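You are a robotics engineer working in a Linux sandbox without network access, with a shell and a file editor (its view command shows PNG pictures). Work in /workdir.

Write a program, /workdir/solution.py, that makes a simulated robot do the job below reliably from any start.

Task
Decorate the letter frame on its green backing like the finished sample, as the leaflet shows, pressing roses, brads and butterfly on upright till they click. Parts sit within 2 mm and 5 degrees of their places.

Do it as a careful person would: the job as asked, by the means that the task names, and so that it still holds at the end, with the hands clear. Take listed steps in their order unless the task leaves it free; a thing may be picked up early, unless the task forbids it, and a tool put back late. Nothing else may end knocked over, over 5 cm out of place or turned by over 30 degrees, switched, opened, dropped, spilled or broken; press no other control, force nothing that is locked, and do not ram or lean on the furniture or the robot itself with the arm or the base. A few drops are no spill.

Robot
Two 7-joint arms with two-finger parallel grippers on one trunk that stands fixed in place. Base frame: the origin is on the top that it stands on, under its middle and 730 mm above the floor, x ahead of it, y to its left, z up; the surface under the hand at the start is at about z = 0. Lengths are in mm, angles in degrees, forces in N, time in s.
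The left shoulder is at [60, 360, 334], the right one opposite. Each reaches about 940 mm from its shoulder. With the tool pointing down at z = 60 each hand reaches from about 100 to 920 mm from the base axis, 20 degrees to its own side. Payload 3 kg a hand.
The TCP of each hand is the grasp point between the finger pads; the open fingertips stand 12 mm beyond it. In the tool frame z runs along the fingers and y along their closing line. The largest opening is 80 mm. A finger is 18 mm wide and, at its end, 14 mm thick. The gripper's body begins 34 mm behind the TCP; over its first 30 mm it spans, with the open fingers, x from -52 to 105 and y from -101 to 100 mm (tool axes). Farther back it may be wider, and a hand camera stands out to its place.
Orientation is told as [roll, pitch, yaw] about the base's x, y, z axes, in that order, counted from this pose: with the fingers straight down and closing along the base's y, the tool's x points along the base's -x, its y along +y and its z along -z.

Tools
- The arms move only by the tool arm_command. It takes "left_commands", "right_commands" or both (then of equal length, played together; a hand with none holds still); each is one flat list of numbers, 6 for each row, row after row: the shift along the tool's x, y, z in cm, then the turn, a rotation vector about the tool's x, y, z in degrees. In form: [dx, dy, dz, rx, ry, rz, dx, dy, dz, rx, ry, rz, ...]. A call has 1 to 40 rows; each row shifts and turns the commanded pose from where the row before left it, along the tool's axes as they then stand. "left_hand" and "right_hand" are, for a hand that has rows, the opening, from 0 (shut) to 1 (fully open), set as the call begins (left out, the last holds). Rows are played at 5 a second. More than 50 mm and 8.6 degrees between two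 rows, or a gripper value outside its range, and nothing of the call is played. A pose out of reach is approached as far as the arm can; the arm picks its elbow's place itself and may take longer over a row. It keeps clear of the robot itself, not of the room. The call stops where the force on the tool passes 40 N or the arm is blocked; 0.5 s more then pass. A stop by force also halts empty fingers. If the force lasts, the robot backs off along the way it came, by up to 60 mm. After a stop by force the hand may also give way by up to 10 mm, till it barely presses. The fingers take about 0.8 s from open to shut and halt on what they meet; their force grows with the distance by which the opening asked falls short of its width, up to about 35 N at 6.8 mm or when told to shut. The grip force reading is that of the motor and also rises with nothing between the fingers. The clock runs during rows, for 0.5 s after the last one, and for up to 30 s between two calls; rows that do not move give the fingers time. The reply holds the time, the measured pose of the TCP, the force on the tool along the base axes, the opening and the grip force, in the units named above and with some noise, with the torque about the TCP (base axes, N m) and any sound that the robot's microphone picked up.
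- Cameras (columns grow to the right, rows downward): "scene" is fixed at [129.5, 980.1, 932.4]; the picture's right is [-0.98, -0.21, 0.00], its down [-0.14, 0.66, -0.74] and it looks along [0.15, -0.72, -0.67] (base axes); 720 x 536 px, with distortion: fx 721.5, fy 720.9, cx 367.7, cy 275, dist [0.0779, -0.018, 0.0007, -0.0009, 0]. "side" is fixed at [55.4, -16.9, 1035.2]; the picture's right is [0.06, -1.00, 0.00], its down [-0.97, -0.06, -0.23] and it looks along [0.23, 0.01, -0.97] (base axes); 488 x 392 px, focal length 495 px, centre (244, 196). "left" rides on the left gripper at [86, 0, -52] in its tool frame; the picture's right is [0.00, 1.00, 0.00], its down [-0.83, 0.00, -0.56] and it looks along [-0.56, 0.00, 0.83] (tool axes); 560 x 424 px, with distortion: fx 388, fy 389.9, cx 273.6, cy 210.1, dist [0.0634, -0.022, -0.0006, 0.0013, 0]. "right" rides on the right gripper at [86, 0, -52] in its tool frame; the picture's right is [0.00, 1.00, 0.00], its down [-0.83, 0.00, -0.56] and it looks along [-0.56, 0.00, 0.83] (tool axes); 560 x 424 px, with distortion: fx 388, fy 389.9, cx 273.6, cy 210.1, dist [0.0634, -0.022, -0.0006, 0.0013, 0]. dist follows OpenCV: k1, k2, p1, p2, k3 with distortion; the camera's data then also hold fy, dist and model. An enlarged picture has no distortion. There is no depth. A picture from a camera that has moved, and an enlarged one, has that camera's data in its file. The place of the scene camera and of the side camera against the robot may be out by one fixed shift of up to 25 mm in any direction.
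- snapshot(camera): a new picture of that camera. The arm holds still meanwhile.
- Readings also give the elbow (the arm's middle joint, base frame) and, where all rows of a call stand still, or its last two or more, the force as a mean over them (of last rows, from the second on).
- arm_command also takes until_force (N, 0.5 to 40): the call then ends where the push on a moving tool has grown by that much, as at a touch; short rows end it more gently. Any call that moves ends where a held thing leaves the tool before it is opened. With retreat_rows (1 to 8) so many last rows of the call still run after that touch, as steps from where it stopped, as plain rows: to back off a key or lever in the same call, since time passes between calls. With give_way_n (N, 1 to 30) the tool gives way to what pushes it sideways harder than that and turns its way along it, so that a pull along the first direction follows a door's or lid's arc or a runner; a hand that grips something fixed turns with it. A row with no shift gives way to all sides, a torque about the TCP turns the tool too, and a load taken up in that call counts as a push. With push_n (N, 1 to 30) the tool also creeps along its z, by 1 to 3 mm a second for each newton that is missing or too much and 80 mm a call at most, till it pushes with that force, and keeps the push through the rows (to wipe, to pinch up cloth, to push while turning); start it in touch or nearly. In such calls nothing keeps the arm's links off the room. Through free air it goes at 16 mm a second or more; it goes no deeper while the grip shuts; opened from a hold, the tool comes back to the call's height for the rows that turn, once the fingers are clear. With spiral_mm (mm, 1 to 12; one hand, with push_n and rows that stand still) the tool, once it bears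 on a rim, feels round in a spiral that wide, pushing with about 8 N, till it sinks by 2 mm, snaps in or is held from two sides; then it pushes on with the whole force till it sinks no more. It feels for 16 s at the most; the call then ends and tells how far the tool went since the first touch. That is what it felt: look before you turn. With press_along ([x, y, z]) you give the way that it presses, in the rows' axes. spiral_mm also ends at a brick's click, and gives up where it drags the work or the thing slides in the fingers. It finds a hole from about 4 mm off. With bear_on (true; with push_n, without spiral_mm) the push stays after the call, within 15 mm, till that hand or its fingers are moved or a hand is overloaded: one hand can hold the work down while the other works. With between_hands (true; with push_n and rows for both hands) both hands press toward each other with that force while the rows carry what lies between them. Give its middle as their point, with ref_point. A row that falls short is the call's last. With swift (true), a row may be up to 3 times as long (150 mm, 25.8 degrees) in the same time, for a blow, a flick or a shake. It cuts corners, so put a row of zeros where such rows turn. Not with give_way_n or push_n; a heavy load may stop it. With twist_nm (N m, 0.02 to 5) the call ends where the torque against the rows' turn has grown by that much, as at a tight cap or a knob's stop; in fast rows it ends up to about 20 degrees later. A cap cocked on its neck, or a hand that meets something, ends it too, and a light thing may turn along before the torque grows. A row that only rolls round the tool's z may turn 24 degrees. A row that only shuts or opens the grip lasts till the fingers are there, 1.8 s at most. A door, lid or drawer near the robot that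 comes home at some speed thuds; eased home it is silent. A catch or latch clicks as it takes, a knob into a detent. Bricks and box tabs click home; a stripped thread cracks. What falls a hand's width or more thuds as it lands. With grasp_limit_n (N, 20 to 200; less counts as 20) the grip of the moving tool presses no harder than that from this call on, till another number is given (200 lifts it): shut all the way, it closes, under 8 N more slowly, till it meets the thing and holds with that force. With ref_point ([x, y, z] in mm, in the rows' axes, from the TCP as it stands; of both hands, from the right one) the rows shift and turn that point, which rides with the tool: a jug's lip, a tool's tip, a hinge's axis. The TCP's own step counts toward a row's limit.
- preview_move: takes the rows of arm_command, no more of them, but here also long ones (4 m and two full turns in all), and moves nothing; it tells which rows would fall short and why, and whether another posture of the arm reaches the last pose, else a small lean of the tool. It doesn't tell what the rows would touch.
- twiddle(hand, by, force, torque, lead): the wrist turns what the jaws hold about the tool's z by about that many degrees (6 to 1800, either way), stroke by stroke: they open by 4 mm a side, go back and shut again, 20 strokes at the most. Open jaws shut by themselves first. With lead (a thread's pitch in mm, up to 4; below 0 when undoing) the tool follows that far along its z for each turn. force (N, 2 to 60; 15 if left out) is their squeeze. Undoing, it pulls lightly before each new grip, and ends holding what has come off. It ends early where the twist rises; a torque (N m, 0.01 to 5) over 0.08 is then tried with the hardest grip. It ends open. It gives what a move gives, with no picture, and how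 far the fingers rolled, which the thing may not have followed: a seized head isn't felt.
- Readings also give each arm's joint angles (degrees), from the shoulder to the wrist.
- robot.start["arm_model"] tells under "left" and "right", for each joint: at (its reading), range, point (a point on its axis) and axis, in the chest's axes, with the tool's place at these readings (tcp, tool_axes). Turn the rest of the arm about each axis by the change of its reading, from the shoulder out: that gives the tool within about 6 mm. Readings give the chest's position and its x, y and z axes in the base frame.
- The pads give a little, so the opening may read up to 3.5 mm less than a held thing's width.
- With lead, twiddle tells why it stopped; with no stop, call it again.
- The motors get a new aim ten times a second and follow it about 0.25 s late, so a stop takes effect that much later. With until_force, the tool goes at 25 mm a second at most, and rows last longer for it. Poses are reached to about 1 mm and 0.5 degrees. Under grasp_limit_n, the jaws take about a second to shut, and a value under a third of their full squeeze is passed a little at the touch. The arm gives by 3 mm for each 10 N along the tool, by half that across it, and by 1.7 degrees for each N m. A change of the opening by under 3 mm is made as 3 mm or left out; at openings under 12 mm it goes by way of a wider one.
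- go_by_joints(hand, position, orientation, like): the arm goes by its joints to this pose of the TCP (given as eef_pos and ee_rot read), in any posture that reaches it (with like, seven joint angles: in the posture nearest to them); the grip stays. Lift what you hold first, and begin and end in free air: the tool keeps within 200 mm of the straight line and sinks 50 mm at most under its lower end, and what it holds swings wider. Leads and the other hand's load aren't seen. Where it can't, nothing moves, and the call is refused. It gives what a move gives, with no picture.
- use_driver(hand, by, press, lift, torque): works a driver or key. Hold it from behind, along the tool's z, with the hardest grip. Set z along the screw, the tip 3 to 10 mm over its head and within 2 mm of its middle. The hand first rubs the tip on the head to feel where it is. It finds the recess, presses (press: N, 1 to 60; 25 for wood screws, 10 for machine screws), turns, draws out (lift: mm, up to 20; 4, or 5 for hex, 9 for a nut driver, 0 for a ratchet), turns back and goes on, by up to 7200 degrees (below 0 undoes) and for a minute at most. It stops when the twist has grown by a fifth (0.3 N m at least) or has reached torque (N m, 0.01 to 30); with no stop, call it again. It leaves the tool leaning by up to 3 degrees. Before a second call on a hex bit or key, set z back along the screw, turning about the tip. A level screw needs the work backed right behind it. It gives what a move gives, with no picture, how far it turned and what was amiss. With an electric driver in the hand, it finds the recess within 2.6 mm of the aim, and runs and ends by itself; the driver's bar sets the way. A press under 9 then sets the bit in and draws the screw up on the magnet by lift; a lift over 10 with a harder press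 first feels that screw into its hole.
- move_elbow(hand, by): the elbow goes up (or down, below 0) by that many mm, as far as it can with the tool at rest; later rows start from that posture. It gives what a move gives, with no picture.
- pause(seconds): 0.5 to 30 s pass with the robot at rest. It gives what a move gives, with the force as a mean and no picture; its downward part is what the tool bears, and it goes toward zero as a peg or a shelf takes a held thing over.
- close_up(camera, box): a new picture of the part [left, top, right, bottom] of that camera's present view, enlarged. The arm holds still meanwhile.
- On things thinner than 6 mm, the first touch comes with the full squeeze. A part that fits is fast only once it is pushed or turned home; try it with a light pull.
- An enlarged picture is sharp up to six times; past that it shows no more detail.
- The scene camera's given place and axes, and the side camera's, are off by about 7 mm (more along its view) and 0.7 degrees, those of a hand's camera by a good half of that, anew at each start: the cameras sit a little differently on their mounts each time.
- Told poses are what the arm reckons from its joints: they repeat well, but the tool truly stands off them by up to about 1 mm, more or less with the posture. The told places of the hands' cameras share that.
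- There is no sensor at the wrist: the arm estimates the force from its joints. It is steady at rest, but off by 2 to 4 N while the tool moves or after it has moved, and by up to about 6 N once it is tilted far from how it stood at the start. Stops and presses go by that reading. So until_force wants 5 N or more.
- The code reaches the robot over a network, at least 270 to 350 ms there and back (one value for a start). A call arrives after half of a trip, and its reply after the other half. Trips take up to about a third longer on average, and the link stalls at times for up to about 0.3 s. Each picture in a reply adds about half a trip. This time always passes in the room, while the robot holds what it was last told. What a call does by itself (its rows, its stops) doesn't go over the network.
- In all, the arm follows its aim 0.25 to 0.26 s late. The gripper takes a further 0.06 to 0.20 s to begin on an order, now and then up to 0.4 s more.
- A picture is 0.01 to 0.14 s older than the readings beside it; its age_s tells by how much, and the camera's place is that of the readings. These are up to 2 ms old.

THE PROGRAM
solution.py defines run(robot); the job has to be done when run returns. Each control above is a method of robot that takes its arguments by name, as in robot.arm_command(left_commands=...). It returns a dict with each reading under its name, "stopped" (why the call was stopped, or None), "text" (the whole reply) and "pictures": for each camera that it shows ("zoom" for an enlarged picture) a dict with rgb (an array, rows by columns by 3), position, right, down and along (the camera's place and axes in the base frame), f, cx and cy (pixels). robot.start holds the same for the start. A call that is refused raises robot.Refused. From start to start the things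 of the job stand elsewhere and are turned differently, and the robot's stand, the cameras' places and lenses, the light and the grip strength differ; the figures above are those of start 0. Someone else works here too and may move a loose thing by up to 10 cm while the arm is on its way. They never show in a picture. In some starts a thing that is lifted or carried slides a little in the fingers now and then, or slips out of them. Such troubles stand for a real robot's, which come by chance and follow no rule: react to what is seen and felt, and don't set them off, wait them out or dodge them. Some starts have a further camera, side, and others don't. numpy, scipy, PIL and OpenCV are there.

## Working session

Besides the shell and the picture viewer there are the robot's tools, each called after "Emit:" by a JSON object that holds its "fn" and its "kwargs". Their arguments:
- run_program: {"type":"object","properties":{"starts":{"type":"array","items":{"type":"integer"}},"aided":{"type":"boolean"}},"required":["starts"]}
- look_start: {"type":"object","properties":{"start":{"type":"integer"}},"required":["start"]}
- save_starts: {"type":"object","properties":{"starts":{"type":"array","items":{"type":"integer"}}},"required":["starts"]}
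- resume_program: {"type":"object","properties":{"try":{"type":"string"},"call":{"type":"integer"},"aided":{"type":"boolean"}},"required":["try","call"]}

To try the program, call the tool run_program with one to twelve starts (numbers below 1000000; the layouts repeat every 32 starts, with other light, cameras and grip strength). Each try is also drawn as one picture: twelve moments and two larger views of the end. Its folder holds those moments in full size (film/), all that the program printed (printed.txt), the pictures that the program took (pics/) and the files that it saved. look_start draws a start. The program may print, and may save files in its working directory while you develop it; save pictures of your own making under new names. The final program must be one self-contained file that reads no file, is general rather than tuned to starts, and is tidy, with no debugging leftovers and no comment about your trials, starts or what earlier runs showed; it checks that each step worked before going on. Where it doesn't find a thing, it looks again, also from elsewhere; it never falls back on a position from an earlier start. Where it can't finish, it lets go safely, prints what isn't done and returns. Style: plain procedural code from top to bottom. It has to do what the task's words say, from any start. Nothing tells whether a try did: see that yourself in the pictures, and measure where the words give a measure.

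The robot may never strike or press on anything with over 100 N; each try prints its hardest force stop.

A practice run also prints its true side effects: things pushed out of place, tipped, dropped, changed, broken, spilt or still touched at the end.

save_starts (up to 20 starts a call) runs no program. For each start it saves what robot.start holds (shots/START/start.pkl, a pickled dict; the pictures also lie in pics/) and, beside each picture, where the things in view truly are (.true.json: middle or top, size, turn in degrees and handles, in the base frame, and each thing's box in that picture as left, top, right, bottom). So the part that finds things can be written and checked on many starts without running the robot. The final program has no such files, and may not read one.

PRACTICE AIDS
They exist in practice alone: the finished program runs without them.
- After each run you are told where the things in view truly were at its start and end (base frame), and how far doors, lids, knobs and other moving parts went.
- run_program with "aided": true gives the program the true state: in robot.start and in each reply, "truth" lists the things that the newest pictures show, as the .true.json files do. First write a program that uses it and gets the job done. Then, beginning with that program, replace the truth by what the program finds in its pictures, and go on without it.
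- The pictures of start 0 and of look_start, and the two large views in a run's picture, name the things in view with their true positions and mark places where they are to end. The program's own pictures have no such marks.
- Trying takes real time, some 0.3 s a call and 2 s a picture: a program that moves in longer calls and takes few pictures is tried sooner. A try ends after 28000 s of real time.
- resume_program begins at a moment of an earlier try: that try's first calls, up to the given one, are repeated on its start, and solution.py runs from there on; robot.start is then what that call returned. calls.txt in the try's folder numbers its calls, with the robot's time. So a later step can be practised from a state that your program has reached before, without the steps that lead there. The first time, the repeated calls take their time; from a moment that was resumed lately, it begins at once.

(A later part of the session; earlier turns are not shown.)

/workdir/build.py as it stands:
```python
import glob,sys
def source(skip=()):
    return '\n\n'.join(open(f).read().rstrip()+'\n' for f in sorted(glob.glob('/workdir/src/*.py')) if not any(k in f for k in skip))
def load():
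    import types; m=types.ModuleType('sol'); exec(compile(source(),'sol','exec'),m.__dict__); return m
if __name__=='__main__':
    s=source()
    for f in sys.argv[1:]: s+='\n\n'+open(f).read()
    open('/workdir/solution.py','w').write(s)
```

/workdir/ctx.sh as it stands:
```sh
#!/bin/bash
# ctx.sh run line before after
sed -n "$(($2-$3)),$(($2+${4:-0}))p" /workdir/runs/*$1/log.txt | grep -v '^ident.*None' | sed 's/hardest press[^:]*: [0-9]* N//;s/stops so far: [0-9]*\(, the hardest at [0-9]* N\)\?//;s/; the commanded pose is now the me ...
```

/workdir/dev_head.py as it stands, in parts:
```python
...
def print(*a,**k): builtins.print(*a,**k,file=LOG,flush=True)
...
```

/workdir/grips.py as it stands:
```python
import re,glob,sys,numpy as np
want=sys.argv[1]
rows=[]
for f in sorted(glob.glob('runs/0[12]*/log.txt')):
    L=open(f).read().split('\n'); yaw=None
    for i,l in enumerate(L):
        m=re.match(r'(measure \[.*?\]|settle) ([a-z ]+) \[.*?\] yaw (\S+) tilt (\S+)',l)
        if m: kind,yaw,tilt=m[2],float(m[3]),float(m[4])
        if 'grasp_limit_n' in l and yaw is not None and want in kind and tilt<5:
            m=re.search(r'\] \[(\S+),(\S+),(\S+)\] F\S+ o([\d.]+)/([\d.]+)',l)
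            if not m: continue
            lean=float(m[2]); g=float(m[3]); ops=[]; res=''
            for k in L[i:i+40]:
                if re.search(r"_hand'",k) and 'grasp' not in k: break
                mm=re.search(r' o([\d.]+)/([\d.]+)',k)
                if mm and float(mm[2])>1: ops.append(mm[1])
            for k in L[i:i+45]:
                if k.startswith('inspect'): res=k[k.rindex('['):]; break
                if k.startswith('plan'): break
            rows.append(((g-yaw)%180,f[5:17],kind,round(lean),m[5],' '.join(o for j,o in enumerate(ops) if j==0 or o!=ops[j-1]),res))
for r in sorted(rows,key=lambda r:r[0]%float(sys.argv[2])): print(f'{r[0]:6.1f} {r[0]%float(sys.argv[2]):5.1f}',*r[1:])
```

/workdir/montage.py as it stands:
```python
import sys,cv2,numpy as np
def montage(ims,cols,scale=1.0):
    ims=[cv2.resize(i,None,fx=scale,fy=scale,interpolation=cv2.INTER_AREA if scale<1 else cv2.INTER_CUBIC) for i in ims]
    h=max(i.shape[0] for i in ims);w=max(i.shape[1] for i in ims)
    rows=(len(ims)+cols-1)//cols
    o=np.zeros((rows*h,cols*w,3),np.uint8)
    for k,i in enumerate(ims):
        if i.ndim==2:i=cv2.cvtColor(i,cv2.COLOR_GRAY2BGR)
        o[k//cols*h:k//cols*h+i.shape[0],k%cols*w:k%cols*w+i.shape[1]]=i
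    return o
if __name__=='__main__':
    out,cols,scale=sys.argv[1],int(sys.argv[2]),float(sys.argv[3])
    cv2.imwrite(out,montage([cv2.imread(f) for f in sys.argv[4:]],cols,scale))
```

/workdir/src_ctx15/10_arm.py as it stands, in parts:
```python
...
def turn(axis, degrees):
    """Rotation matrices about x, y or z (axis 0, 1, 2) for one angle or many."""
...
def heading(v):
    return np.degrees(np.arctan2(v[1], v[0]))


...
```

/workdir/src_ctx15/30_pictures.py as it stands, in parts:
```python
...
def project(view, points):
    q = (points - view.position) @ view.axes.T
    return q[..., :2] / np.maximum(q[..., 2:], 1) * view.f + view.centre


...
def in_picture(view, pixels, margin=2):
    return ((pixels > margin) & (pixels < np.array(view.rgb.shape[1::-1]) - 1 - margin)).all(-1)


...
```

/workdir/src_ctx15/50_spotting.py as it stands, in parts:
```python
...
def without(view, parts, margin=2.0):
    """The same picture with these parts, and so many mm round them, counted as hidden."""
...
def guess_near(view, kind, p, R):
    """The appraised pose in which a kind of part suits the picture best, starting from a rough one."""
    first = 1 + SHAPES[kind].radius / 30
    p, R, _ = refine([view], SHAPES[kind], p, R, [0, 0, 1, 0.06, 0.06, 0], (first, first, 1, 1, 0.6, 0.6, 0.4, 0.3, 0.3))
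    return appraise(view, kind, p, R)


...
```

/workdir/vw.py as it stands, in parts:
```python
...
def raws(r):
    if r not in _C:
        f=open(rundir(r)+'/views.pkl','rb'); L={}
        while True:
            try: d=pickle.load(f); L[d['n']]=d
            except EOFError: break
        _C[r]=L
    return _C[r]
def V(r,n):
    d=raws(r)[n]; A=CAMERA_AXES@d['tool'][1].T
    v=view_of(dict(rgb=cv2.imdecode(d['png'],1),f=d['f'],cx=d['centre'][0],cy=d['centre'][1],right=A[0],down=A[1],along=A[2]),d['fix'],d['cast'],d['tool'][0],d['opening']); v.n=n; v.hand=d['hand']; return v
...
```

```bash
cd /workdir && sed -i "s#runs/0\[12\]\*/#runs/03[3-9]*/#" grips.py && python3 grips.py "teal" 22.5 | awk '$6==0 || $6==-0 || $6==1' | cut -c1-110 | head -120; python3 - <<'E'
import re,glob,numpy as np,collections
D=collections.defaultdict(list)
for f in sorted(glob.glob('/workdir/runs/03[3-9]*/log.txt')):
    for l in open(f):
        m=re.match(r'SEAT ([a-z ]+) \[.* OK .* yaw (\S+)',l)
        if m: D[m[1]].append((float(m[2]),f[14:26]))
for k,v in D.items():
    a=np.array([x[0] for x in v]); print(k,len(a),a.std().round(2),[x for x in v if abs(x[0])>2.4])
E
```

```text
  45.0   0.0 033_start129 teal rose 0 21.3 22.4 22.8 [0.3,0.6,0.3] clicked
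 135.0   0.0 033_start151 teal rose 0 24.3 22.3 22.6 [0.4,0.6,0.4] clicked
 135.0   0.0 033_start164 teal rose 0 22.7 22.4 22.7 [0.3,0.6,0.0] clicked
 135.0   0.0 033_start169 teal rose 0 21.4 22.6 22.9 [0.7,0.4,0.4] clicked
 135.0   0.0 035_start174 teal rose 0 22.8 22.3 22.6 [0.4,0.2,0.1] clicked
  90.0   0.0 035_start179 teal rose 0 22.5 22.6 22.9 [0.5,0.2,0.1] clicked
  45.0   0.0 035_start180 teal rose 0 20.5 22.2 22.7 [0.3,0.4,0.1] clicked
  45.0   0.0 039_start271 teal rose 0 23.3 22.3 22.7 [0.1,0.4,0.6] clicked
 135.0   0.0 039_start288 teal rose 0 24.4 22.2 22.6 [1.0,1.1,0.8] clicked
 135.0   0.0 039_start289 teal rose 0 23.8 22.2 22.8 [0.7,0.7,0.2] clicked
 135.0   0.0 039_start294 teal rose 0 20.2 22.2 22.8 [0.1,0.1,0.2] clicked
  90.0   0.0 039_start305 teal rose 0 22.7 22.7 23.0 [0.4,0.5,0.1] clicked
  90.1   0.1 033_start170 teal rose 0 23.7 22.4 22.8 [0.3,0.0,2.2] clicked
 135.1   0.1 035_start161 teal rose 0 22.1 22.2 22.6 [0.6,1.3,0.2] clicked
  90.1   0.1 035_start185 teal rose 0 19.3 22.8 23.4 [0.6,0.6,0.4] clicked
  45.1   0.1 035_start187 teal rose 0 24.3 22.4 22.8 [0.7,1.5,0.7] clicked
 135.1   0.1 035_start189 teal rose 0 20.2 22.3 22.8 [1.0,1.3,0.1] clicked
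  45.1   0.1 039_start271 teal rose 0 21.9 22.3 
  90.1   0.1 039_start279 teal rose 0 21.4 22.6 23.2 [0.3,0.5,0.2] clicked
  45.1   0.1 033_start139 teal rose 0 21.0 22.2 22.8 [0.4,0.8,0.6] clicked
  45.1   0.1 033_start156 teal rose 0 23.0 22.3 22.7 [0.3,0.5,0.4] clicked
  45.1   0.1 035_start175 teal rose 0 21.3 22.2 22.8 [0.2,0.2,0.2] clicked
 135.1   0.1 035_start190 teal rose 0 20.9 22.4 22.7 [0.3,0.3,0.4] clicked
  45.1   0.1 039_start258 teal rose 0 22.1 22.0 22.8 [0.4,0.7,0.8] clicked
  90.1   0.1 039_start271 teal rose 0 23.2 22.7 22.3 22.9 [0.2,0.4,6.9] clicked
  90.1   0.1 039_start291 teal rose 0 26.1 22.7 22.3 22.7 [0.6,1.3,3.8] clicked
  90.2   0.2 035_start176 teal rose 0 19.4 22.8 23.2 [0.7,1.9,0.3] clicked
  45.2   0.2 035_start185 teal rose 0 20.4 22.4 22.8 [0.5,0.5,0.2] clicked
  90.3   0.3 039_start258 teal rose 0 22.3 22.8 23.1 [0.5,0.8,0.2] clicked
 135.3   0.3 039_start282 teal rose 0 19.8 22.3 22.9 [0.5,0.4,0.2] clicked
  74.7   7.2 033_start139 teal rose 0 21.2 22.2 22.8 [0.2,0.4,0.1] clicked
  74.8   7.3 033_start151 teal rose 0 22.9 22.3 22.6 [0.1,0.5,0.2] clicked
  74.8   7.3 035_start174 teal rose 0 22.8 22.3 21.9 22.3 [0.0,0.6,0.7] clicked
 119.8   7.3 035_start174 teal rose 0 25.1 22.6 23.1 [0.7,0.4,0.5] clicked
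  74.8   7.3 039_start293 teal rose 0 22.8 22.4 22.8 [0.7,1.1,0.2] clicked
  74.8   7.3 035_start180 teal rose 0 20.8 22.2 22.7 [0.2,0.8,0.1] clicked
 119.8   7.3 039_start294 teal rose 0 22.8 22.5 23.2 [0.2,0.5,0.2] clicked
 119.9   7.4 033_start172 teal rose 0 25.5 22.7 
  74.9   7.4 039_start282 teal rose 0 20.0 22.3 22.9 [0.1,0.4,0.0] clicked
 119.9   7.4 033_start156 teal rose 0 22.2 22.7 23.0 [0.6,0.9,0.0] clicked
 119.9   7.4 033_start169 teal rose 0 21.5 22.6 23.3 [0.1,0.3,0.0] clicked
 119.9   7.4 033_start170 teal rose 0 24.8 22.4 23.1 [0.1,0.3,0.1] clicked
 119.9   7.4 033_start172 teal rose 0 25.0 22.7 23.1 [0.4,0.8,0.1] clicked
  74.9   7.4 035_start187 teal rose 0 23.8 22.4 22.8 [0.5,0.6,0.0] clicked
  75.0   7.5 035_start190 teal rose 0 21.1 22.4 22.7 [0.2,0.6,0.3] clicked
  75.0   7.5 035_start190 teal rose 0 20.2 22.4 22.7 [0.4,0.7,0.2] clicked
 120.0   7.5 039_start291 teal rose 0 26.0 22.7 23.1 [0.4,0.4,0.1] clicked
  75.0   7.5 033_start164 teal rose 0 22.4 22.4 22.7 [1.3,1.8,0.6] clicked
  75.0   7.5 033_start168 teal rose 0 22.2 22.4 22.8 [0.2,0.6,0.0] clicked
  75.0   7.5 033_start172 teal rose 0 24.5 22.3 22.7 [0.4,0.8,0.1] clicked
 120.0   7.5 035_start179 teal rose 0 21.8 22.6 22.9 [0.5,0.5,0.0] clicked
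  75.0   7.5 035_start187 teal rose 0 23.8 22.4 22.8 [0.1,0.6,0.2] clicked
  75.0   7.5 039_start282 teal rose 0 20.5 22.3 22.9 [0.3,1.1,0.0] clicked
  75.0   7.5 039_start295 teal rose 0 16.8 22.6 22.9 [0.0,0.7,0.0] clicked
  75.1   7.6 033_start168 teal rose 0 21.7 22.4 22.8 [0.5,0.1,0.4] clicked
  75.1   7.6 033_start159 teal rose 0 22.2 22.2 22.8 [0.6,0.4,0.5] clicked
  75.1   7.6 035_start189 teal rose 0 20.6 22.3 22.8 [0.6,0.3,0.1] clicked
  75.1   7.6 039_start294 teal rose 0 20.3 22.2 22.8 [0.1,0.4,0.2] clicked
  75.2   7.7 035_start161 teal rose 0 22.6 22.2 22.6 [0.5,0.9,0.0] clicked
 120.2   7.7 035_start182 teal rose 0 23.8 22.6 23.1 [0.8,0.4,0.2] clicked
 120.2   7.7 033_start156 teal rose 0 23.4 22.7 23.0 [0.3,0.5,0.0] clicked
  75.3   7.8 039_start288 teal rose 0 22.1 22.4 22.6 [0.7,1.2,0.4] clicked
 104.8  14.8 035_start182 teal rose 0 23.6 22.3 22.8 [0.7,0.3,0.0] clicked
 104.8  14.8 035_start175 teal rose 0 21.6 22.2 22.8 [0.3,0.3,0.1] clicked
  59.8  14.8 039_start289 teal rose 0 24.6 22.6 23.1 [0.3,0.5,0.1] clicked
  59.8  14.8 033_start151 teal rose 0 24.0 22.6 23.2 [0.9,0.4,0.2] clicked
  59.8  14.8 033_start139 teal rose 0 21.5 22.6 23.2 [0.2,0.3,0.2] clicked
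 104.8  14.8 035_start185 teal rose 0 20.4 22.4 22.8 [0.4,0.5,0.4] clicked
 104.9  14.9 039_start303 teal rose 0 21.8 22.2 22.5 [0.2,0.6,0.0] clicked
  59.9  14.9 033_start159 teal rose 0 23.1 22.8 23.0 [0.4,0.7,0.1] clicked
 104.9  14.9 033_start169 teal rose 0 21.0 22.6 22.9 [1.0,0.5,0.1] clicked
  59.9  14.9 035_start161 teal rose 0 22.8 22.6 23.2 [1.1,0.7,0.1] clicked
  59.9  14.9 039_start291 teal rose 0 26.3 22.7 23.1 [0.6,0.5,0.2] clicked
  60.0  15.0 033_start129 teal rose 0 22.6 22.8 23.2 [0.2,0.6,0.1] clicked
  15.0  15.0 033_start172 teal rose 0 24.6 22.3 22.7 [0.5,0.5,0.1] clicked
 105.0  15.0 035_start176 teal rose 0 19.8 22.3 22.8 [0.1,0.3,0.0] clicked
  60.0  15.0 039_start279 teal rose 0 21.6 22.6 23.2 [0.5,1.1,0.2] clicked
 105.0  15.0 039_start288 teal rose 0 24.4 22.2 22.6 [0.2,0.6,0.3] clicked
  60.0  15.0 039_start289 teal rose 0 23.8 22.6 23.1 [0.2,0.2,0.2] clicked
 105.0  15.0 039_start295 teal rose 0 19.6 22.4 22.7 [0.2,0.7,0.1] clicked
 105.0  15.0 039_start305 teal rose 0 22.7 22.3 22.9 [0.4,0.4,0.5] clicked
  60.1  15.1 033_start129 teal rose 0 23.0 22.8 23.2 [0.1,0.6,0.5] clicked
 105.1  15.1 039_start258 teal rose 0 22.7 22.0 22.8 [0.6,0.4,0.3] clicked
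  60.1  15.1 039_start293 teal rose 0 22.2 22.8 23.1 [0.4,0.5,0.1] clicked
  60.1  15.1 033_start164 teal rose 0 20.2 22.7 23.0 [0.8,0.2,0.3] clicked
  60.1  15.1 039_start279 teal rose 0 20.6 22.6 23.2 [0.6,0.9,0.1] clicked
 105.2  15.2 035_start189 teal rose 0 20.0 22.1 22.8 [0.6,0.9,0.0] clicked
 105.2  15.2 039_start271 teal rose 0 21.6 22.3 22.0 22.3 [0.0,0.5,0.2] clicked
  60.3  15.3 035_start179 teal rose 0 21.1 22.6 
  89.7  22.2 033_start130 teal rose 0 19.4 22.8 23.1 [0.2,0.8,0.6] clicked
  89.8  22.3 035_start175 teal rose 0 22.4 22.5 23.0 [0.7,0.2,0.3] clicked
  44.8  22.3 033_start168 teal rose 0 23.9 22.3 22.7 [0.5,1.5,0.5] clicked
 134.8  22.3 033_start130 teal rose 0 20.5 22.4 22.8 [0.7,1.9,0.8] clicked
 134.8  22.3 033_start159 teal rose 0 22.7 22.2 22.8 [0.2,0.6,0.4] clicked
 134.8  22.3 039_start295 teal rose 0 18.9 22.4 22.7 [0.6,0.5,0.1] clicked
  44.8  22.3 039_start305 teal rose 0 23.0 22.3 22.7 [0.8,0.7,0.1] clicked
  89.9  22.4 039_start303 teal rose 0 22.9 22.5 23.1 [0.8,0.8,0.2] clicked
  44.9  22.4 039_start303 teal rose 0 22.2 22.2 22.8 [0.2,0.8,0.0] clicked
  89.9  22.4 033_start130 teal rose 0 20.8 22.8 23.1 [1.2,0.7,0.0] clicked
  89.9  22.4 035_start180 teal rose 0 21.6 22.6 23.0 [0.7,0.2,0.4] clicked
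  44.9  22.4 039_start293 teal rose 0 21.6 22.4 22.8 [1.0,2.2,0.6] clicked
  44.9  22.4 035_start182 teal rose 0 23.7 22.3 22.8 [0.4,0.3,0.1] clicked
 134.9  22.4 033_start170 teal rose 0 23.7 22.1 22.4 [0.3,0.8,0.0] clicked
  44.9  22.4 035_start176 teal rose 0 19.6 22.3 22.8 [1.3,1.7,0.7] clicked
 134.9  22.4 035_start179 teal rose 0 22.2 22.2 22.6 [0.2,0.7,0.7] clicked
  44.9  22.4 039_start271 teal rose 0 23.2 22.3 
frame 42 0.15 []
curled swirl 40 0.49 []
long swirl 35 0.41 []
letter 35 0.22 []
butterfly 35 0.28 []
collar 70 0.59 [(-2.5, '035_start189')]
pearl 70 0.26 []
brass brad 34 0.82 []
steel brad 68 1.29 [(2.5, '033_start139'), (-3.1, '033_start168')]
teal rose 102 0.85 [(-6.9, '039_start271'), (3.8, '039_start291')]
pink rose 34 0.23 []
cream rose 34 0.57 []
```

```bash
cd /workdir && for k in pink cream; do python3 grips.py "$k" 180 | awk '$6==0 || $6==-0 || $6==1' | cut -c1-110 | awk '{$2="";$4="";$5="";$6="";print}' | head -60; done
```

```text
44.9  035_start185    22.4 30.0 30.7 [0.2,0.4,0.3] clicked
44.9  039_start293    21.5 30.0 30.7 [0.4,0.4,0.1] clicked
45.0  035_start187    23.6 29.9 30.6 [0.7,0.6,0.2] clicked
45.0  035_start190    20.6 30.0 30.5 [0.8,0.6,0.3] clicked
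45.0  039_start288    22.5 29.2 30.0 [1.2,1.1,0.3] clicked
45.0  039_start294    20.4 30.0 30.5 [0.6,0.3,0.1] clicked
45.0  039_start305    21.9 30.1 30.6 [0.6,0.2,0.1] clicked
45.2  039_start258    22.2 29.4 30.1 [1.2,1.6,0.1] clicked
59.8  035_start176    19.5 30.6 31.5 [0.9,0.2,0.2] clicked
59.9  033_start172    24.8 30.7 30.4 30.7 31.3 [0.3,0.2,0.4] clicked
59.9  039_start282    19.8 30.7 31.3 [0.3,0.9,0.1] clicked
60.0  033_start130    20.7 30.8 31.1 [1.2,1.0,0.0] clicked
60.0  033_start169    21.2 30.7 31.4 [0.3,0.6,0.2] clicked
60.1  033_start168    23.3 30.7 31.4 [0.5,0.4,0.1] clicked
74.9  035_start180    20.6 29.9 30.6 [0.1,0.5,0.1] clicked
89.9  033_start170    24.1 30.6 31.3 [0.2,0.4,0.1] clicked
89.9  039_start295    17.2 30.7 31.4 [0.5,1.1,0.2] clicked
104.9  033_start164    21.8 29.8 30.7 [0.5,0.5,0.1] clicked
104.9  035_start179    22.0 30.0 30.7 [0.2,0.8,0.2] clicked
105.2  035_start182    18.5 30.1 30.8 [0.3,1.1,0.2] clicked
119.9  033_start159    22.0 30.8 31.2 [0.5,0.3,0.2] clicked
120.2  035_start174    21.7 30.8 31.3 [0.5,0.4,0.2] clicked
134.8  039_start303    17.5 29.4 30.0 [0.9,2.1,0.2] clicked
134.9  035_start175    21.6 28.8 29.5 [1.1,2.6,0.4] clicked
134.9  035_start189    20.2 30.0 30.7 [0.9,1.4,0.3] clicked
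134.9  039_start279    20.6 29.8 30.6 [0.2,0.9,0.2] clicked
134.9  039_start289    17.5 30.2 30.7 [0.1,0.3,0.4] clicked
134.9  039_start291    25.7 29.8 30.4 [0.3,1.1,0.0] clicked
135.0  033_start129    22.7 30.0 30.4 [0.5,0.3,0.5] clicked
135.0  033_start139    20.9 29.8 30.6 [0.3,1.4,0.1] clicked
135.0  033_start151    23.8 29.8 30.4 [0.3,0.4,0.3] clicked
135.0  033_start159    21.9 30.0
135.0  035_start161    18.1 30.0 30.8 [0.5,0.8,0.2] clicked
135.1  033_start156    22.0 29.9 30.6 [0.8,1.3,0.1] clicked
135.2  039_start271    24.1 29.9 30.4 [0.2,0.5,0.1] clicked
45.1  035_start174    2.6 33.6 34.5 34.6 [0.6,1.1,0.2] clicked
45.1  035_start176    2.7 34.3 33.8 34.5 [0.4,1.6,0.0]
45.2  033_start169    3.6 34.0 34.8 [0.3,0.8,0.0] clicked
45.3  033_start168    3.3 33.7 33.5 34.4 [0.3,1.9,0.8]
59.8  033_start164    1.2 33.3 33.6 33.3 35.2 [0.7,0.9,0.1]
59.8  035_start180    1.4 32.3 35.2 [0.7,0.9,0.2] clicked
59.8  035_start190    0.5 33.2 35.4 [0.3,0.7,0.0] clicked
59.9  039_start293    9.6 25.7 33.0 35.0 [0.8,2.0,2.2]
59.9  033_start170    0.4 32.6 35.4 [0.5,1.0,0.0] clicked
60.0  035_start161    0.9 32.0 35.2 35.4 [0.2,0.6,0.2] clicked
60.1  033_start172    1.1 33.0 35.3 [0.5,0.8,0.2] clicked
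60.1  035_start179    0.9 32.2 35.1 [0.3,1.1,0.1]
60.1  039_start295    0.2 35.4 [0.7,0.8,0.2] clicked
60.2  039_start291    1.3 32.8 33.0 35.3 [0.4,0.9,0.2] clicked
74.8  033_start156    3.7 33.8 34.6 [0.1,1.5,0.9]
74.8  033_start159    1.7 32.0 31.8 34.5 [0.2,1.8,0.8]
89.9  033_start130    0.7 32.9 35.3 [0.9,1.9,1.1]
90.0  035_start185    0.9 33.3 35.3 [0.3,1.6,0.2]
90.1  035_start182    0.7 33.2 35.4 [0.1,1.6,0.1]
104.8  035_start189    1.9 33.6 33.8 34.6 [1.1,1.6,0.1]
104.9  033_start139    3.2 32.3 32.1 31.9 34.4 [0.6,1.4,0.4]
105.1  039_start289    1.8 33.7 33.5 33.7 34.6 [0.4,1.4,0.0]
119.7  039_start282    1.0 32.9 35.3 [0.4,1.2,0.1]
119.8  039_start279    0.2 33.1 35.1 [0.4,1.4,0.4]
119.8  039_start271    9.7 25.6 32.9 35.3 [0.4,1.6,0.1]
119.9  039_start258    0.8 32.5 35.3 [0.7,1.7,0.9]
120.0  035_start175    1.5 33.0 35.5 [0.2,1.1,0.3]
120.2  033_start151    0.9 32.5 35.3 [0.6,1.6,0.7]
134.7  039_start294    2.4 33.2 34.5 [0.4,0.6,0.2] clicked
135.0  035_start187    1.0 33.5 33.7 33.5 33.3 34.5 [0.8,0.8,0.2]
135.0  039_start288    2.4 33.2 34.4 [0.2,1.1,0.2]
135.1  033_start129    2.1 33.6 34.4 [0.5,1.3,0.4]
150.0  039_start303    1.1 33.3 35.4 [0.4,1.2,0.1]
150.1  039_start305    1.2 31.9 31.7 35.3 [0.4,0.3,0.4] clicked
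```

```bash
cd /workdir && grep -n "missed its peg" runs/03[5-9]*/log.txt | cut -c1-60; python3 - <<'E'
import re,glob
for f in sorted(glob.glob('/workdir/runs/03[5-9]*/log.txt')):
    L=open(f).read().split('\n')
    for i,l in enumerate(L):
        if 'missed its peg' in l:
            j=i
            while not L[j].startswith('goal'): j-=1
            H=[x for x in L[j-14:i] if x.startswith('hold')]
            m=re.search(r'arm (\w) (\S+) (\S+) F(\S+) o(\S+)',L[i-2])
            print(f[14:26],i+1,L[j],m.groups()); 
            for h in H[-3:]: print('     ',h)
E
```

```text
runs/035_start161/log.txt:706:Setback: the collar has missed
runs/035_start161/log.txt:752:Setback: the collar has missed
runs/035_start179/log.txt:327:Setback: the collar has missed
runs/035_start182/log.txt:375:Setback: the collar has missed
runs/035_start187/log.txt:268:Setback: the collar has missed
runs/035_start187/log.txt:346:Setback: the collar has missed
runs/035_start189/log.txt:418:Setback: the collar has missed
runs/039_start289/log.txt:402:Setback: the collar has missed
runs/039_start291/log.txt:313:Setback: the collar has missed
runs/039_start291/log.txt:350:Setback: the collar has missed
runs/039_start291/log.txt:458:Setback: the collar has missed
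runs/039_start293/log.txt:316:Setback: the collar has missed
runs/039_start303/log.txt:455:Setback: the collar has missed
runs/039_start305/log.txt:254:Setback: the collar has missed
035_start161 706 goal [392.7,-263.1,35.9] ('l', '[392.7,-263.4,45.0]', '[-0.4,0.6,-34.9]', '[0.7,1.0,0.5]', '47.6/0.0')
      hold 423 collar shift [0.02,-0.03,0.06] turn [-0.2,-0.1,-0.0] s0.85 at [0.5,-2.5,13.6] axis [0.004,-0.009,-1.0]
      hold 426 collar shift [0.01,0.04,-0.06] turn [-0.1,-0.2,-0.0] s0.82 at [0.5,-2.5,13.5] axis [0.007,-0.01,-1.0]
      hold 427 collar shift [2.19,-0.45,-0.54] turn [-2.5,17.4,5.3] s0.41 at [3.9,-2.7,12.8] axis [-0.288,-0.066,-0.955]
035_start161 752 goal [390.2,-267.5,36.6] ('l', '[390.2,-268.3,47.1]', '[0.0,0.5,0.8]', '[0.6,1.1,0.7]', '46.8/0.9')
      hold 432 collar shift [0.03,0.03,0.03] turn [0.1,0.0,-0.1] s0.79 at [-0.6,2.6,14.1] axis [0.009,-0.002,-1.0]
      hold 435 collar shift [0.0,-0.01,0.02] turn [-0.1,-0.3,-0.1] s0.79 at [-0.6,2.6,14.1] axis [0.013,-0.003,-1.0]
      hold 436 collar shift [1.53,0.09,-1.89] turn [-2.1,-5.1,-0.0] s0.83 at [0.6,2.8,12.2] axis [0.101,-0.039,-0.994]
035_start179 327 goal [391.9,33.4,35.8] ('l', '[391.9,33.5,44.7]', '[0.0,0.6,1.5]', '[-0.6,0.9,-0.6]', '43.3/1.6')
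      hold 99 collar shift [0.02,0.02,-0.01] turn [-0.0,-0.2,0.0] s0.83 at [0.3,2.4,13.6] axis [0.008,0.001,-1.0]
      hold 102 collar shift [0.01,0.0,0.0] turn [0.0,-0.2,0.0] s0.80 at [0.3,2.4,13.6] axis [0.013,0.002,-1.0]
      hold 103 collar shift [1.64,0.08,-1.4] turn [-1.1,5.2,-0.0] s0.84 at [2.3,2.6,12.2] axis [-0.079,-0.017,-0.997]
035_start182 375 goal [391.0,-62.1,37.2] ('l', '[391.0,-61.4,46.9]', '[-0.7,-1.0,-34.3]', '[-0.9,-0.3,1.3]', '48.3/0.0')
      hold 112 collar shift [-0.02,-0.01,0.06] turn [-0.2,0.3,0.0] s0.80 at [-0.0,-2.6,15.1] axis [-0.016,-0.011,-1.0]
      hold 115 collar shift [0.01,0.01,0.05] turn [-0.2,0.1,0.0] s0.77 at [-0.0,-2.6,15.2] axis [-0.017,-0.014,-1.0]
      hold 116 collar shift [0.18,-0.55,9.64] turn [0.1,-0.1,0.0] s0.54 at [0.2,-3.2,24.8] axis [-0.015,-0.012,-1.0]
035_start187 268 goal [392.1,-12.5,36.6] ('l', '[391.6,-12.5,45.5]', '[-0.2,0.9,-34.4]', '[0.1,-0.3,-1.0]', '48.1/0.4')
      hold 89 collar shift [0.01,-0.0,0.05] turn [-0.1,-0.1,0.0] s0.78 at [-0.1,-2.5,14.2] axis [0.009,-0.006,-1.0]
      hold 92 collar shift [0.01,-0.03,-0.06] turn [0.1,-0.2,0.1] s0.80 at [-0.1,-2.6,14.1] axis [0.013,-0.004,-1.0]
      hold 93 collar shift [0.83,-0.05,-2.41] turn [4.1,-4.0,-0.4] s0.78 at [0.4,-2.9,11.7] axis [0.082,0.066,-0.994]
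035_start187 346 goal [322.3,104.9,36.3] ('l', '[322.6,105.0,46.5]', '[0.4,-0.4,-70.5]', '[-0.2,-1.1,-0.6]', '47.8/0.0')
      hold 108 collar shift [0.02,0.02,0.01] turn [0.1,0.3,-0.0] s0.77 at [-0.1,2.6,13.7] axis [-0.01,0.005,-1.0]
      hold 111 collar shift [-0.0,0.03,0.04] turn [-0.1,-0.0,0.1] s0.67 at [-0.1,2.6,13.8] axis [-0.01,0.003,-1.0]
      hold 112 collar shift [1.35,0.03,-1.43] turn [-0.8,-5.7,0.4] s0.78 at [0.8,2.7,12.3] axis [0.089,-0.011,-0.996]
035_start189 418 goal [325.7,-46.1,35.7] ('l', '[325.8,-45.6,44.5]', '[-0.1,0.5,-106.0]', '[1.0,-1.4,0.7]', '47.5/0.0')
      hold 123 collar shift [-0.02,-0.03,0.02] turn [-0.1,0.0,0.0] s0.82 at [-0.0,-2.6,13.8] axis [0.009,-0.003,-1.0]
      hold 126 collar shift [0.03,0.02,0.02] turn [-0.0,-0.1,0.0] s0.81 at [0.0,-2.6,13.9] axis [0.011,-0.003,-1.0]
      hold 127 collar shift [0.03,0.39,-3.07] turn [0.1,0.1,0.0] s0.41 at [0.0,-2.2,10.8] axis [0.009,-0.002,-1.0]
039_start289 402 goal [327.2,-145.3,36.4] ('r', '[327.2,-144.8,45.9]', '[0.4,0.2,73.3]', '[1.0,1.6,2.0]', '47.2/0.1')
      hold 110 collar shift [0.0,0.03,0.07] turn [0.1,0.2,-0.1] s0.79 at [-0.1,2.4,14.1] axis [0.003,0.006,-1.0]
      hold 113 collar shift [0.01,0.04,0.03] turn [0.1,0.2,-0.1] s0.79 at [-0.0,2.4,14.1] axis [0.0,0.007,-1.0]
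      hold 114 collar shift [0.11,-0.02,10.18] turn [-0.1,-0.6,-0.1] s0.72 at [0.0,2.4,24.3] axis [0.01,0.006,-1.0]
039_start291 313 goal [326.1,54.9,35.7] ('l', '[325.7,55.2,46.2]', '[-0.1,0.3,-107.0]', '[0.0,0.0,1.9]', '48.1/0.2')
      hold 100 collar shift [0.0,-0.01,0.04] turn [-0.0,-0.1,-0.1] s0.86 at [0.0,-2.6,13.9] axis [0.005,0.001,-1.0]
      hold 103 collar shift [0.0,0.02,-0.01] turn [-0.1,-0.2,-0.0] s0.82 at [0.0,-2.6,13.9] axis [0.008,0.0,-1.0]
      hold 104 collar shift [0.86,-0.16,-3.06] turn [6.5,-1.6,-0.4] s0.83 at [0.7,-3.2,10.8] axis [0.037,0.113,-0.993]
039_start291 350 goal [321.2,55.1,35.6] ('l', '[321.7,54.0,45.7]', '[0.2,0.4,-70.9]', '[-0.7,-0.8,1.1]', '48.3/0.1')
      hold 109 collar shift [0.0,0.01,0.03] turn [0.0,-0.1,-0.1] s0.83 at [-0.2,2.7,13.8] axis [0.009,0.003,-1.0]
      hold 112 collar shift [0.0,0.0,-0.02] turn [-0.2,-0.0,0.0] s0.80 at [-0.2,2.7,13.8] axis [0.01,0.0,-1.0]
      hold 113 collar shift [2.74,0.01,-1.99] turn [-0.9,7.6,0.1] s0.86 at [3.1,2.8,11.7] axis [-0.123,-0.015,-0.992]
039_start291 458 goal [326.1,54.6,35.8] ('l', '[325.7,54.5,46.0]', '[0.1,0.5,-106.7]', '[-0.4,0.6,2.2]', '48.3/0.4')
      hold 144 collar shift [0.0,0.02,0.02] turn [0.1,-0.1,-0.0] s0.84 at [0.2,-2.6,14.0] axis [0.007,-0.002,-1.0]
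      hold 147 collar shift [0.01,-0.02,0.01] turn [-0.1,-0.1,0.0] s0.81 at [0.2,-2.6,14.0] axis [0.009,-0.004,-1.0]
      hold 148 collar shift [1.48,0.05,-1.3] turn [0.1,3.7,-0.3] s0.86 at [2.0,-2.6,12.7] axis [-0.055,-0.002,-0.998]
039_start293 316 goal [391.3,-64.3,36.5] ('l', '[391.8,-65.1,45.6]', '[0.0,0.9,-34.3]', '[0.4,0.0,1.6]', '47.9/0.5')
      hold 96 collar shift [0.0,-0.01,0.1] turn [-0.0,-0.1,0.1] s0.80 at [0.4,-2.6,14.2] axis [0.014,-0.0,-1.0]
      hold 99 collar shift [-0.01,-0.01,-0.02] turn [-0.0,0.1,0.1] s0.78 at [0.4,-2.6,14.2] axis [0.013,-0.0,-1.0]
      hold 100 collar shift [1.4,0.08,-1.42] turn [1.0,6.5,0.1] s0.77 at [2.3,-2.6,12.7] axis [-0.1,0.016,-0.995]
039_start303 455 goal [392.5,-262.5,38.4] ('l', '[392.3,-263.0,48.1]', '[-1.2,1.9,-34.6]', '[2.4,0.1,0.7]', '47.1/0.9')
      hold 122 collar shift [0.01,-0.01,0.0] turn [-0.4,-0.4,0.0] s0.75 at [-0.5,-2.4,16.0] axis [0.026,-0.021,-0.999]
      hold 125 collar shift [0.0,0.02,-0.0] turn [-0.1,-0.3,0.1] s0.77 at [-0.5,-2.4,16.0] axis [0.031,-0.023,-0.999]
      hold 126 collar shift [1.08,-0.03,-2.02] turn [2.5,-1.3,0.4] s0.75 at [0.5,-2.6,14.0] axis [0.053,0.022,-0.998]
039_start305 254 goal [392.4,-115.0,36.1] ('l', '[392.0,-115.4,46.3]', '[-0.1,1.0,-34.6]', '[-1.1,0.0,2.4]', '48.1/0.1')
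      hold 94 collar shift [0.02,0.02,0.02] turn [0.0,-0.2,-0.0] s0.81 at [0.2,-2.6,14.1] axis [0.015,0.001,-1.0]
      hold 97 collar shift [0.0,-0.04,0.01] turn [-0.0,-0.2,-0.0] s0.77 at [0.2,-2.6,14.1] axis [0.019,0.0,-1.0]
      hold 98 collar shift [1.05,-0.07,-3.32] turn [8.3,2.5,0.2] s0.83 at [1.4,-3.3,10.7] axis [-0.025,0.145,-0.989]
```

```bash
cd /workdir && cat vw.py && python3 - <<'E'
from vw import *
r='039_start271'
for n in range(115,245):
    try: v=V(r,n)
    except Exception as e: break
    d=raws(r)[n]
    cs=[(p,R) for k,p,R in d['seated'] if k=='collar']
    if not cs: continue
    p,R=cs[0]
    if not in_picture(v,project(v,p),30): continue
    others=[SimpleNamespace(kind=k,p=q,R=Q) for k,q,Q in d['seated'][1:] if q is not p and k!='collar']
    v=without(v,others,1)
    g=max((guess_near(v,'collar',p,R@turn(2,a)) for a in (0,8,-8)),key=merit_of)
    if g.share>.5: print(n,d['call'],g.p.round(1),round(heading(g.R[:,0]),1),round(g.share,2))
E
```

```text
import build,pickle,cv2,glob,numpy as np,sys
from montage import montage
S=build.load(); globals().update({k:v for k,v in S.__dict__.items() if not k.startswith('__')})
np.set_printoptions(suppress=True,linewidth=170,precision=2)
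_C={}
def rundir(r): return sorted(glob.glob(f'/workdir/runs/*{r}'))[-1]
def raws(r):
    if r not in _C:
        f=open(rundir(r)+'/views.pkl','rb'); L={}
        while True:
            try: d=pickle.load(f); L[d['n']]=d
            except EOFError: break
        _C[r]=L
    return _C[r]
def V(r,n):
    d=raws(r)[n]; A=CAMERA_AXES@d['tool'][1].T
    v=view_of(dict(rgb=cv2.imdecode(d['png'],1),f=d['f'],cx=d['centre'][0],cy=d['centre'][1],right=A[0],down=A[1],along=A[2]),d['fix'],d['cast'],d['tool'][0],d['opening']); v.n=n; v.hand=d['hand']; return v
def pic(v,parts=(),text=None):
    im=np.ascontiguousarray(v.rgb[...,::-1]).copy()
    for g in parts:
        px,n,d=expected_edges(v,SHAPES[g.kind],g.p,g.R)
        for q,r in zip(px,d): cv2.circle(im,tuple(np.round(np.clip(q,-999,999)*8).astype(int).tolist()),7,(255,255,0) if r else (255,0,0),-1,cv2.LINE_AA,3)
    cv2.putText(im,str(v.n if text is None else text),(4,20),0,.7,(255,255,255),2); return im
def desc(p): return f'{p.kind} {p.p.round(1)} yaw {heading(p.R[:,0]):.1f} tilt {tilt_of(p.R):.1f}'+(f' m{p.merit:.0f} s{p.share:.2f} o{p.off:.2f}' if hasattr(p,'share') else '')
def P(kind,p,yaw=0,R=None): return SimpleNamespace(kind=kind,p=np.array(p,float),R=turn(2,yaw) if R is None else R)
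if __name__=='__main__':
    r=sys.argv[1]; ns=[int(a) for a in sys.argv[2:]]
    cv2.imwrite('v/a.png',montage([pic(V(r,n)) for n in ns],min(3,len(ns)),1 if len(ns)<3 else .75))
126 415 [ 391.5 -265.5   21.9] 54.5 0.57
135 439 [ 392.  -266.1   22.3] 54.3 0.9
136 441 [ 392.  -266.3   22.3] 54.1 0.84
143 466 [ 392.2 -266.5   21.7] 54.1 0.79
144 468 [ 392.5 -266.1   22.1] 53.9 0.83
151 494 [ 391.8 -266.4   22.1] 53.8 0.85
165 545 [ 391.2 -265.2   22.2] 61.4 0.85
179 598 [ 392.  -264.9   22.1] 61.4 0.87
193 654 [ 391.6 -265.6   21.7] 61.7 0.81
201 682 [ 391.  -265.4   21.5] 60.8 0.81
214 737 [ 391.7 -265.4   21.9] 61.3 0.84
215 739 [ 391.6 -265.5   22.1] 61.6 0.55
216 740 [ 392.  -265.3   22.2] 62.0 0.56
217 746 [ 391.8 -265.3   22.3] 61.5 0.89
222 764 [ 391.8 -265.3   21.6] 61.6 0.82
239 820 [ 391.6 -265.2   21.8] 61.3 0.83
240 822 [ 391.4 -265.8   21.9] 61.4 0.82
241 823 [ 391.3 -265.8   22.1] 61.4 0.86
242 829 [ 391.3 -265.9   22.2] 61.2 0.51
243 831 [ 391.6 -265.3   22.1] 61.4 0.55
```

```bash
cd /workdir && W=150 ./ctx.sh 039_start271 600 22 42 | grep -v "^plan\|^ident\|^settle"
```

```text
base [151] frame [351.7,-206.42,14.01] -89.88 moved [-0.25,-0.11,-0.02] s0.95
 [495] t995.7 arm l [277,-182.2,83.3] [-0.2,0.4,-100.7] F[0,1,2.2] o16.9/40.9 
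base [151, 152] frame [351.68,-206.4,14.04] -89.88 moved [-0.01,0.02,0.03] s0.91
hold 153 brass brad shift [0.01,0.05,0.02] turn [0,-0.2,0] s0.87 at [-4.1,0.1,15.9] axis [0.009,-0.001,-1]
goal [277.3,-182.7,38.4]
 [498] t1000.1 arm l [277.2,-182.8,39.6] [-0.1,0.3,-100.7] F[-0.7,2.7,5.1] o16.9/40.7 
 [499] t1001.7 arm l [277.4,-182.9,37.4] [-0.1,0.3,-101.2] F[-0.5,1,1.3] o22.9/0.1 
 [500] t1003.7 arm l [277.7,-182.4,86.7] [-0.1,0.3,-101.2] F[1.4,0.4,1] o22.9/0.1 
 [502] t1005.8 arm l [274.6,-197.5,145.5] [-0.1,0.3,-101.2] F[0.9,0.5,1.8] o22.9/0.0 
measure [154, 155] brass brad [276.8,-186,23.6] yaw -90.4 tilt 0.7 s0.92 moved [0.28,0.76,0.41] [-0.2,0.5,-0.7]
inspect brass brad [276.9,-186,23.5] yaw -90.4 tilt 0.4 s0.92 [0.6,1.5,0.5] 
 [504] t1008.0 arm l [276.7,-186.5,70.4] [-0.1,0.3,-101.2] F[0.3,-0.2,0.4] o0.0/31.6 
 [505] t1011.0 arm l [277.4,-187,47.2] [-0.1,0.3,-101.2] F[-0.5,-1.6,2] o0.0/31.3 TOUCH
 [506] t1012.6 arm l [277.3,-187.1,47.1] [0,0.2,-101.2] F[-0.2,-0.9,7.6] o0.0/31.7 
 [507] t1014.2 arm l [277.3,-187.5,46.9] [0.1,0.2,-101.2] F[-0.4,1.3,14.3] o0.0/31.3 
 [508] t1015.8 arm l [277.3,-187.2,45.9] [0,0.2,-101.2] F[-1.5,4.1,19.2] o0.0/31.8 heard: snap 
 [509] t1017.2 arm l [277.2,-187,46] [0,0.2,-101.2] F[0.7,-1.8,5.1] o0.0/31.9 
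 [510] t1019.2 arm l [276.6,-186.3,95.5] [0,0.2,-101.2] F[1.5,1.8,1.1] o0.0/31.9 
 [511] t1021.0 arm l [276.5,-186.4,95.3] [0,0.2,-101.2] F[1.5,1.8,1.1] o50.2/0.0 
 [513] t1022.9 arm l [273.1,-200.8,146.3] [0,0.2,-101.2] F[0.9,0.5,0.5] o50.2/0.1 
measure [156, 157] brass brad [276.7,-186.3,22.1] yaw -90.6 tilt 0.4 s0.90 moved [-0.13,-0.3,-1.45] [-0,-0.1,-0.2]
inspect brass brad [276.7,-186.3,22] yaw -90.4 tilt 0.3 s0.90 [0.3,0.1,0.5] clicked
SEAT brass brad [-20,-75,8] t 1022.9 real 1951 cpu 254 call 514 OK [0,0,0] yaw -0.5 tilt 0.0 [0,0,0.5] s0.90 
 [515] t1025.7 go_ l [311,109.5,126.2] [-1,47.1,-69.7] F[-0.4,1.6,2.4] o50.2/0.1 [22,18,30,132,-20,80,-3] 
 [516] t1026.7 arm l [310.6,109,126.1] [-1.1,47.2,-69.9] F[-0.5,1.5,2.5] o50.2/0.0 
 [518] t1029.9 arm l [294.2,148.6,58.5] [0.1,49,-68.4] F[-0.5,0.8,2.1] o27.4/0.1 
measure [158, 159] steel brad [286.2,169,-0.7] yaw -12.9 tilt 1.0 s0.93 moved [-0.06,0.02,-0.71] [-0.9,-0.4,-0.6]
 [520] t1033.7 arm l [287.2,165.9,18] [0.1,49,-68.5] F[-0.6,0.8,1] o27.4/0.2 
 [521] t1036.3 arm l [287.4,165.8,18.1] [0.1,48.9,-68.4] F[-0.6,0.8,1.2] o16.6/41.2 
hold 160 steel brad shift [-0.04,0.2,0.04] turn [-0.3,-0.7,-1.5] s0.89 at [-11.2,0.3,14.2] axis [0.762,-0.022,-0.648]
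 [523] t1039.2 arm l [308.5,112.9,135.4] [0.1,48.9,-68.4] F[-1.4,1.1,2.6] o16.6/41.2 
 [524] t1040.2 arm l [308.4,113.2,135.1] [0.1,48.9,-68.4] F[-1.5,1.1,2.5] o16.6/41.0 
hold 161 steel brad shift [-0.12,-0.02,0.14] turn [-0.2,0.3,0.4] s0.90 at [-11.3,0.3,14.4] axis [0.758,-0.018,-0.652]
lay [354.3,76.7,24.4] yaw -30 lean 49 tilt 1
 [526] t1043.6 go_ l [409.8,44.4,132] [0.2,49.3,-29.8] F[-2.9,0.4,1.8] o16.6/41.3 [20,35,22,103,-2,92,14] 
 [527] t1044.6 arm l [409.5,44.6,132] [0.2,49.3,-29.9] F[-2.9,0.4,1.8] o16.6/41.0 
 [528] t1046.2 arm l [354.1,76.5,69.8] [0.2,49.3,-29.9] F[-2.4,-1.5,1.6] o16.6/40.9 
 [529] t1049.6 arm l [354,76.7,24.4] [0.2,49.3,-29.9] F[-1.6,-1,2.5] o16.6/40.8 
 [530] t1051.2 arm l [354,76.7,24.5] [0.2,49.3,-29.9] F[-1.6,-0.9,2.6] o22.7/0.0 
 [531] t1053.2 arm l [371.6,66.5,69.9] [0.2,49.3,-29.9] F[-1.2,0.4,2.2] o22.7/0.0 
 [532] t1054.8 arm l [410.2,44.5,134.6] [0.2,49.3,-29.9] F[-1.8,0.6,1.3] o22.7/0.0 
 [533] t1057.5 go_ l [364.2,80.5,152.3] [0.8,-1,15.1] F[-0.7,-0.2,1.2] o22.7/0.1 [14,-4,30,154,1,30,58] 
 [534] t1058.5 arm l [364.5,80.4,152.3] [0.9,-1,15] F[-0.5,-0.1,1.1] o22.7/0.1 
 [536] t1061.5 arm l [350.5,78.3,67.8] [0,0.6,15.5] F[0,-1.5,1.3] o26.6/0.0 
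measure [162, 163] steel brad [351.2,78.3,5.9] yaw 27.6 tilt 0.5 s0.86 moved [0.28,-0.09,-0.23] [-0.1,-1.2,0.6]
 [538] t1065.5 arm l [350.7,78,22] [0.2,0.1,16] F[0.2,2,3] o26.6/0.2 
 [539] t1068.1 arm l [350.8,78,22.1] [0.2,0.1,16] F[0.2,1.9,3.2] o16.7/40.9 
hold 164 steel brad shift [0.01,0.09,0.1] turn [0,-0.3,-0] s0.89 at [-0.4,0,15.8] axis [0.006,0.004,-1]
 [541] t1071.0 arm l [364.8,81.3,145.4] [0.2,0.1,16] F[0.7,0.4,1.4] o16.7/41.3 
 [542] t1073.0 go_ l [339.5,-86,167.6] [-2,0.4,-43.9] F[-0.3,2,1.1] o16.7/41.1 [27,12,30,132,-7,38,18] 
 [543] t1074.8 go_ l [273.1,-226,168] [0.4,0.3,-100.9] F[-0.2,-0.8,3.5] o16.7/41.3 [46,27,26,110,-16,47,-20] 
 [544] t1075.8 arm l [273.2,-225.7,168] [0.4,0.3,-101.3] F[-0.3,-0.7,3.2] o16.7/41.7 
base [165] frame [351.52,-206.27,14] -89.91 moved [-0.16,0.13,-0.04] s0.92
 [546] t1078.0 arm l [276,-210.1,82.9] [0.4,0.3,-101.3] F[-1.4,1.9,1.9] o16.7/41.2 
base [165, 166] frame [351.49,-206.17,14] -89.89 moved [-0.03,0.1,-0] s0.92
--
```

```bash
cd /workdir && for n in $(grep -n "frame does not sit" runs/039_start295/log.txt | cut -d: -f1); do W=150 ./ctx.sh 039_start295 $n 17 1; done; grep -n "SEAT frame" runs/039_start295/log.txt
```

```text
base [45] backing [350.57,94.96,14] -89.99 moved [0,0,0] s0.00
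 [94] t179.3 arm l [432.1,94.3,73.3] [-0.2,-0.3,-90.5] F[0.1,0.6,-1.6] o41.4/22.7 
base [45, 46] backing [350.58,94.51,14] -89.21 moved [0.01,-0.44,-0] s0.26
hold 47 frame shift [0,0.05,-0.35] turn [0.1,0.1,-0.2] s0.84 at [0,-81.6,12.7] axis [-0.002,-0.001,-1]
goal [432.1,94,27.9]
 [97] t183.5 arm l [432.1,93.8,35.5] [-0.1,-0.1,-90.4] F[-0.4,-0.1,1.1] o41.4/22.9 TOUCH
 [98] t185.1 arm l [432.2,93.7,35.1] [-0.1,-0.2,-90.4] F[-0.8,-0.1,1.4] o41.4/22.4 TOUCH
 [99] t186.3 arm l [434,94.7,39.8] [0,-0.2,-90.9] F[0.4,0.4,-1] o41.4/23.2 
 [100] t188.3 arm l [433.9,94.3,35] [-0.3,-0.1,-90.9] F[0.6,0.6,2.2] o41.4/22.9 TOUCH
 [101] t189.8 arm l [434,94.3,34.9] [-0.3,0.2,-91] F[-1.6,0.5,5] o41.4/22.8 TOUCH
 [102] t191.0 arm l [430.1,94.2,39.5] [0.4,-0.4,-90.6] F[0.4,0.1,-0.9] o41.4/23.0 
 [103] t193.2 arm l [430.7,94,27.7] [0.3,-0.5,-90.6] F[1.3,2,2.1] o41.4/22.8 
 [104] t194.8 arm l [430.7,94.1,26.6] [0.3,-0.5,-90.6] F[0.5,-0.5,-0.3] o47.4/0.1 
 [105] t196.6 arm l [429.7,94.7,75.5] [0.7,-0.6,-90.6] F[-0.5,0.4,0.2] o47.4/0.1 
 [107] t198.7 arm l [427.9,80,147.2] [0.7,-0.6,-90.6] F[1.3,0.3,0.3] o47.4/0.1 
measure [48, 49] frame [348.9,93.5,13.4] yaw -89.5 tilt 0.3 s0.83 moved [-0.34,-1.3,0.15] [0.2,0.6,0.5]
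inspect frame [348.9,93.5,13.4] yaw -89.5 tilt 0.3 s0.83 [2.2,1.3,0.5] 
Setback: the frame does not sit on its pegs
 [109] t201.5 arm l [428,80,147] [0.7,-0.6,-90.6] F[1.4,0.4,0.3] o55.4/0.0 
--
base [53] backing [350.57,94.96,14] -89.99 moved [0,0,0] s0.00
 [122] t220.9 arm l [431.7,94.9,73.4] [-0.3,-0.1,-90.6] F[0,0.5,-1.5] o41.4/24.5 
base [53, 54] backing [350.57,95.07,14] -89.31 moved [-0,0.11,-0] s0.25
hold 55 frame shift [0.04,-0.04,-0.14] turn [0,0.1,-0.1] s0.94 at [-0.5,-81.4,13.4] axis [-0.001,-0.003,-1]
goal [432,94.6,28.5]
 [125] t225.2 arm l [432.4,94.7,34.9] [-0.4,0,-90.6] F[1.3,0.7,0.8] o41.4/24.7 TOUCH
 [126] t226.8 arm l [432.2,94.9,34.8] [-0.3,0,-90.6] F[-1,0.2,3.2] o41.4/24.6 TOUCH
 [127] t228.1 arm l [432.9,94.9,40.3] [0.3,-0.1,-90.6] F[0.2,0.5,-0.7] o41.4/24.9 
 [128] t230.0 arm l [433.1,94.7,35.2] [-0.1,0,-90.6] F[-0.4,0.3,0.4] o41.4/24.4 TOUCH
 [129] t231.5 arm l [433.3,94.6,34.8] [-0.1,0,-90.6] F[-0.5,0.8,1.5] o41.4/24.8 TOUCH
 [130] t232.8 arm l [430.4,94.7,40.3] [0,0,-90.6] F[1,0.8,-0.5] o41.4/24.9 
 [131] t234.9 arm l [430.5,94.3,28.8] [-0.5,-0.6,-90.7] F[0.4,1.3,3.2] o41.4/25.1 
 [132] t236.6 arm l [430.5,94,27.5] [0.1,-0.3,-90.7] F[0.7,0.1,0.8] o47.5/0.1 
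 [133] t238.4 arm l [429.7,94.1,76.5] [0.3,-0.4,-90.8] F[0.5,0.6,0.4] o47.5/0.0 
 [135] t240.5 arm l [429.3,79,147] [0.3,-0.4,-90.7] F[-0.6,0.6,0.7] o47.5/0.0 
measure [56, 57] frame [348.5,94.1,17.3] yaw -89.7 tilt 2.5 s0.85 moved [-0.49,-0.62,2.5] [0.4,2.1,0.4]
inspect frame [348.5,94.1,17.3] yaw -89.7 tilt 2.5 s0.85 [2.1,7.9,0.3] 
Setback: the frame does not sit on its pegs
 [137] t243.3 arm l [429.3,79,146.7] [0.3,-0.3,-90.7] F[-0.5,0.8,0.7] o55.5/0.0 
--
162:SEAT frame [0.0,0.0,0.0] t 281.0 real 714 cpu 80 call 161 OK [0.0,0.0,0.0] yaw -0.0 tilt 0.0 [0.0,0.0,0.0] s0.88 
```

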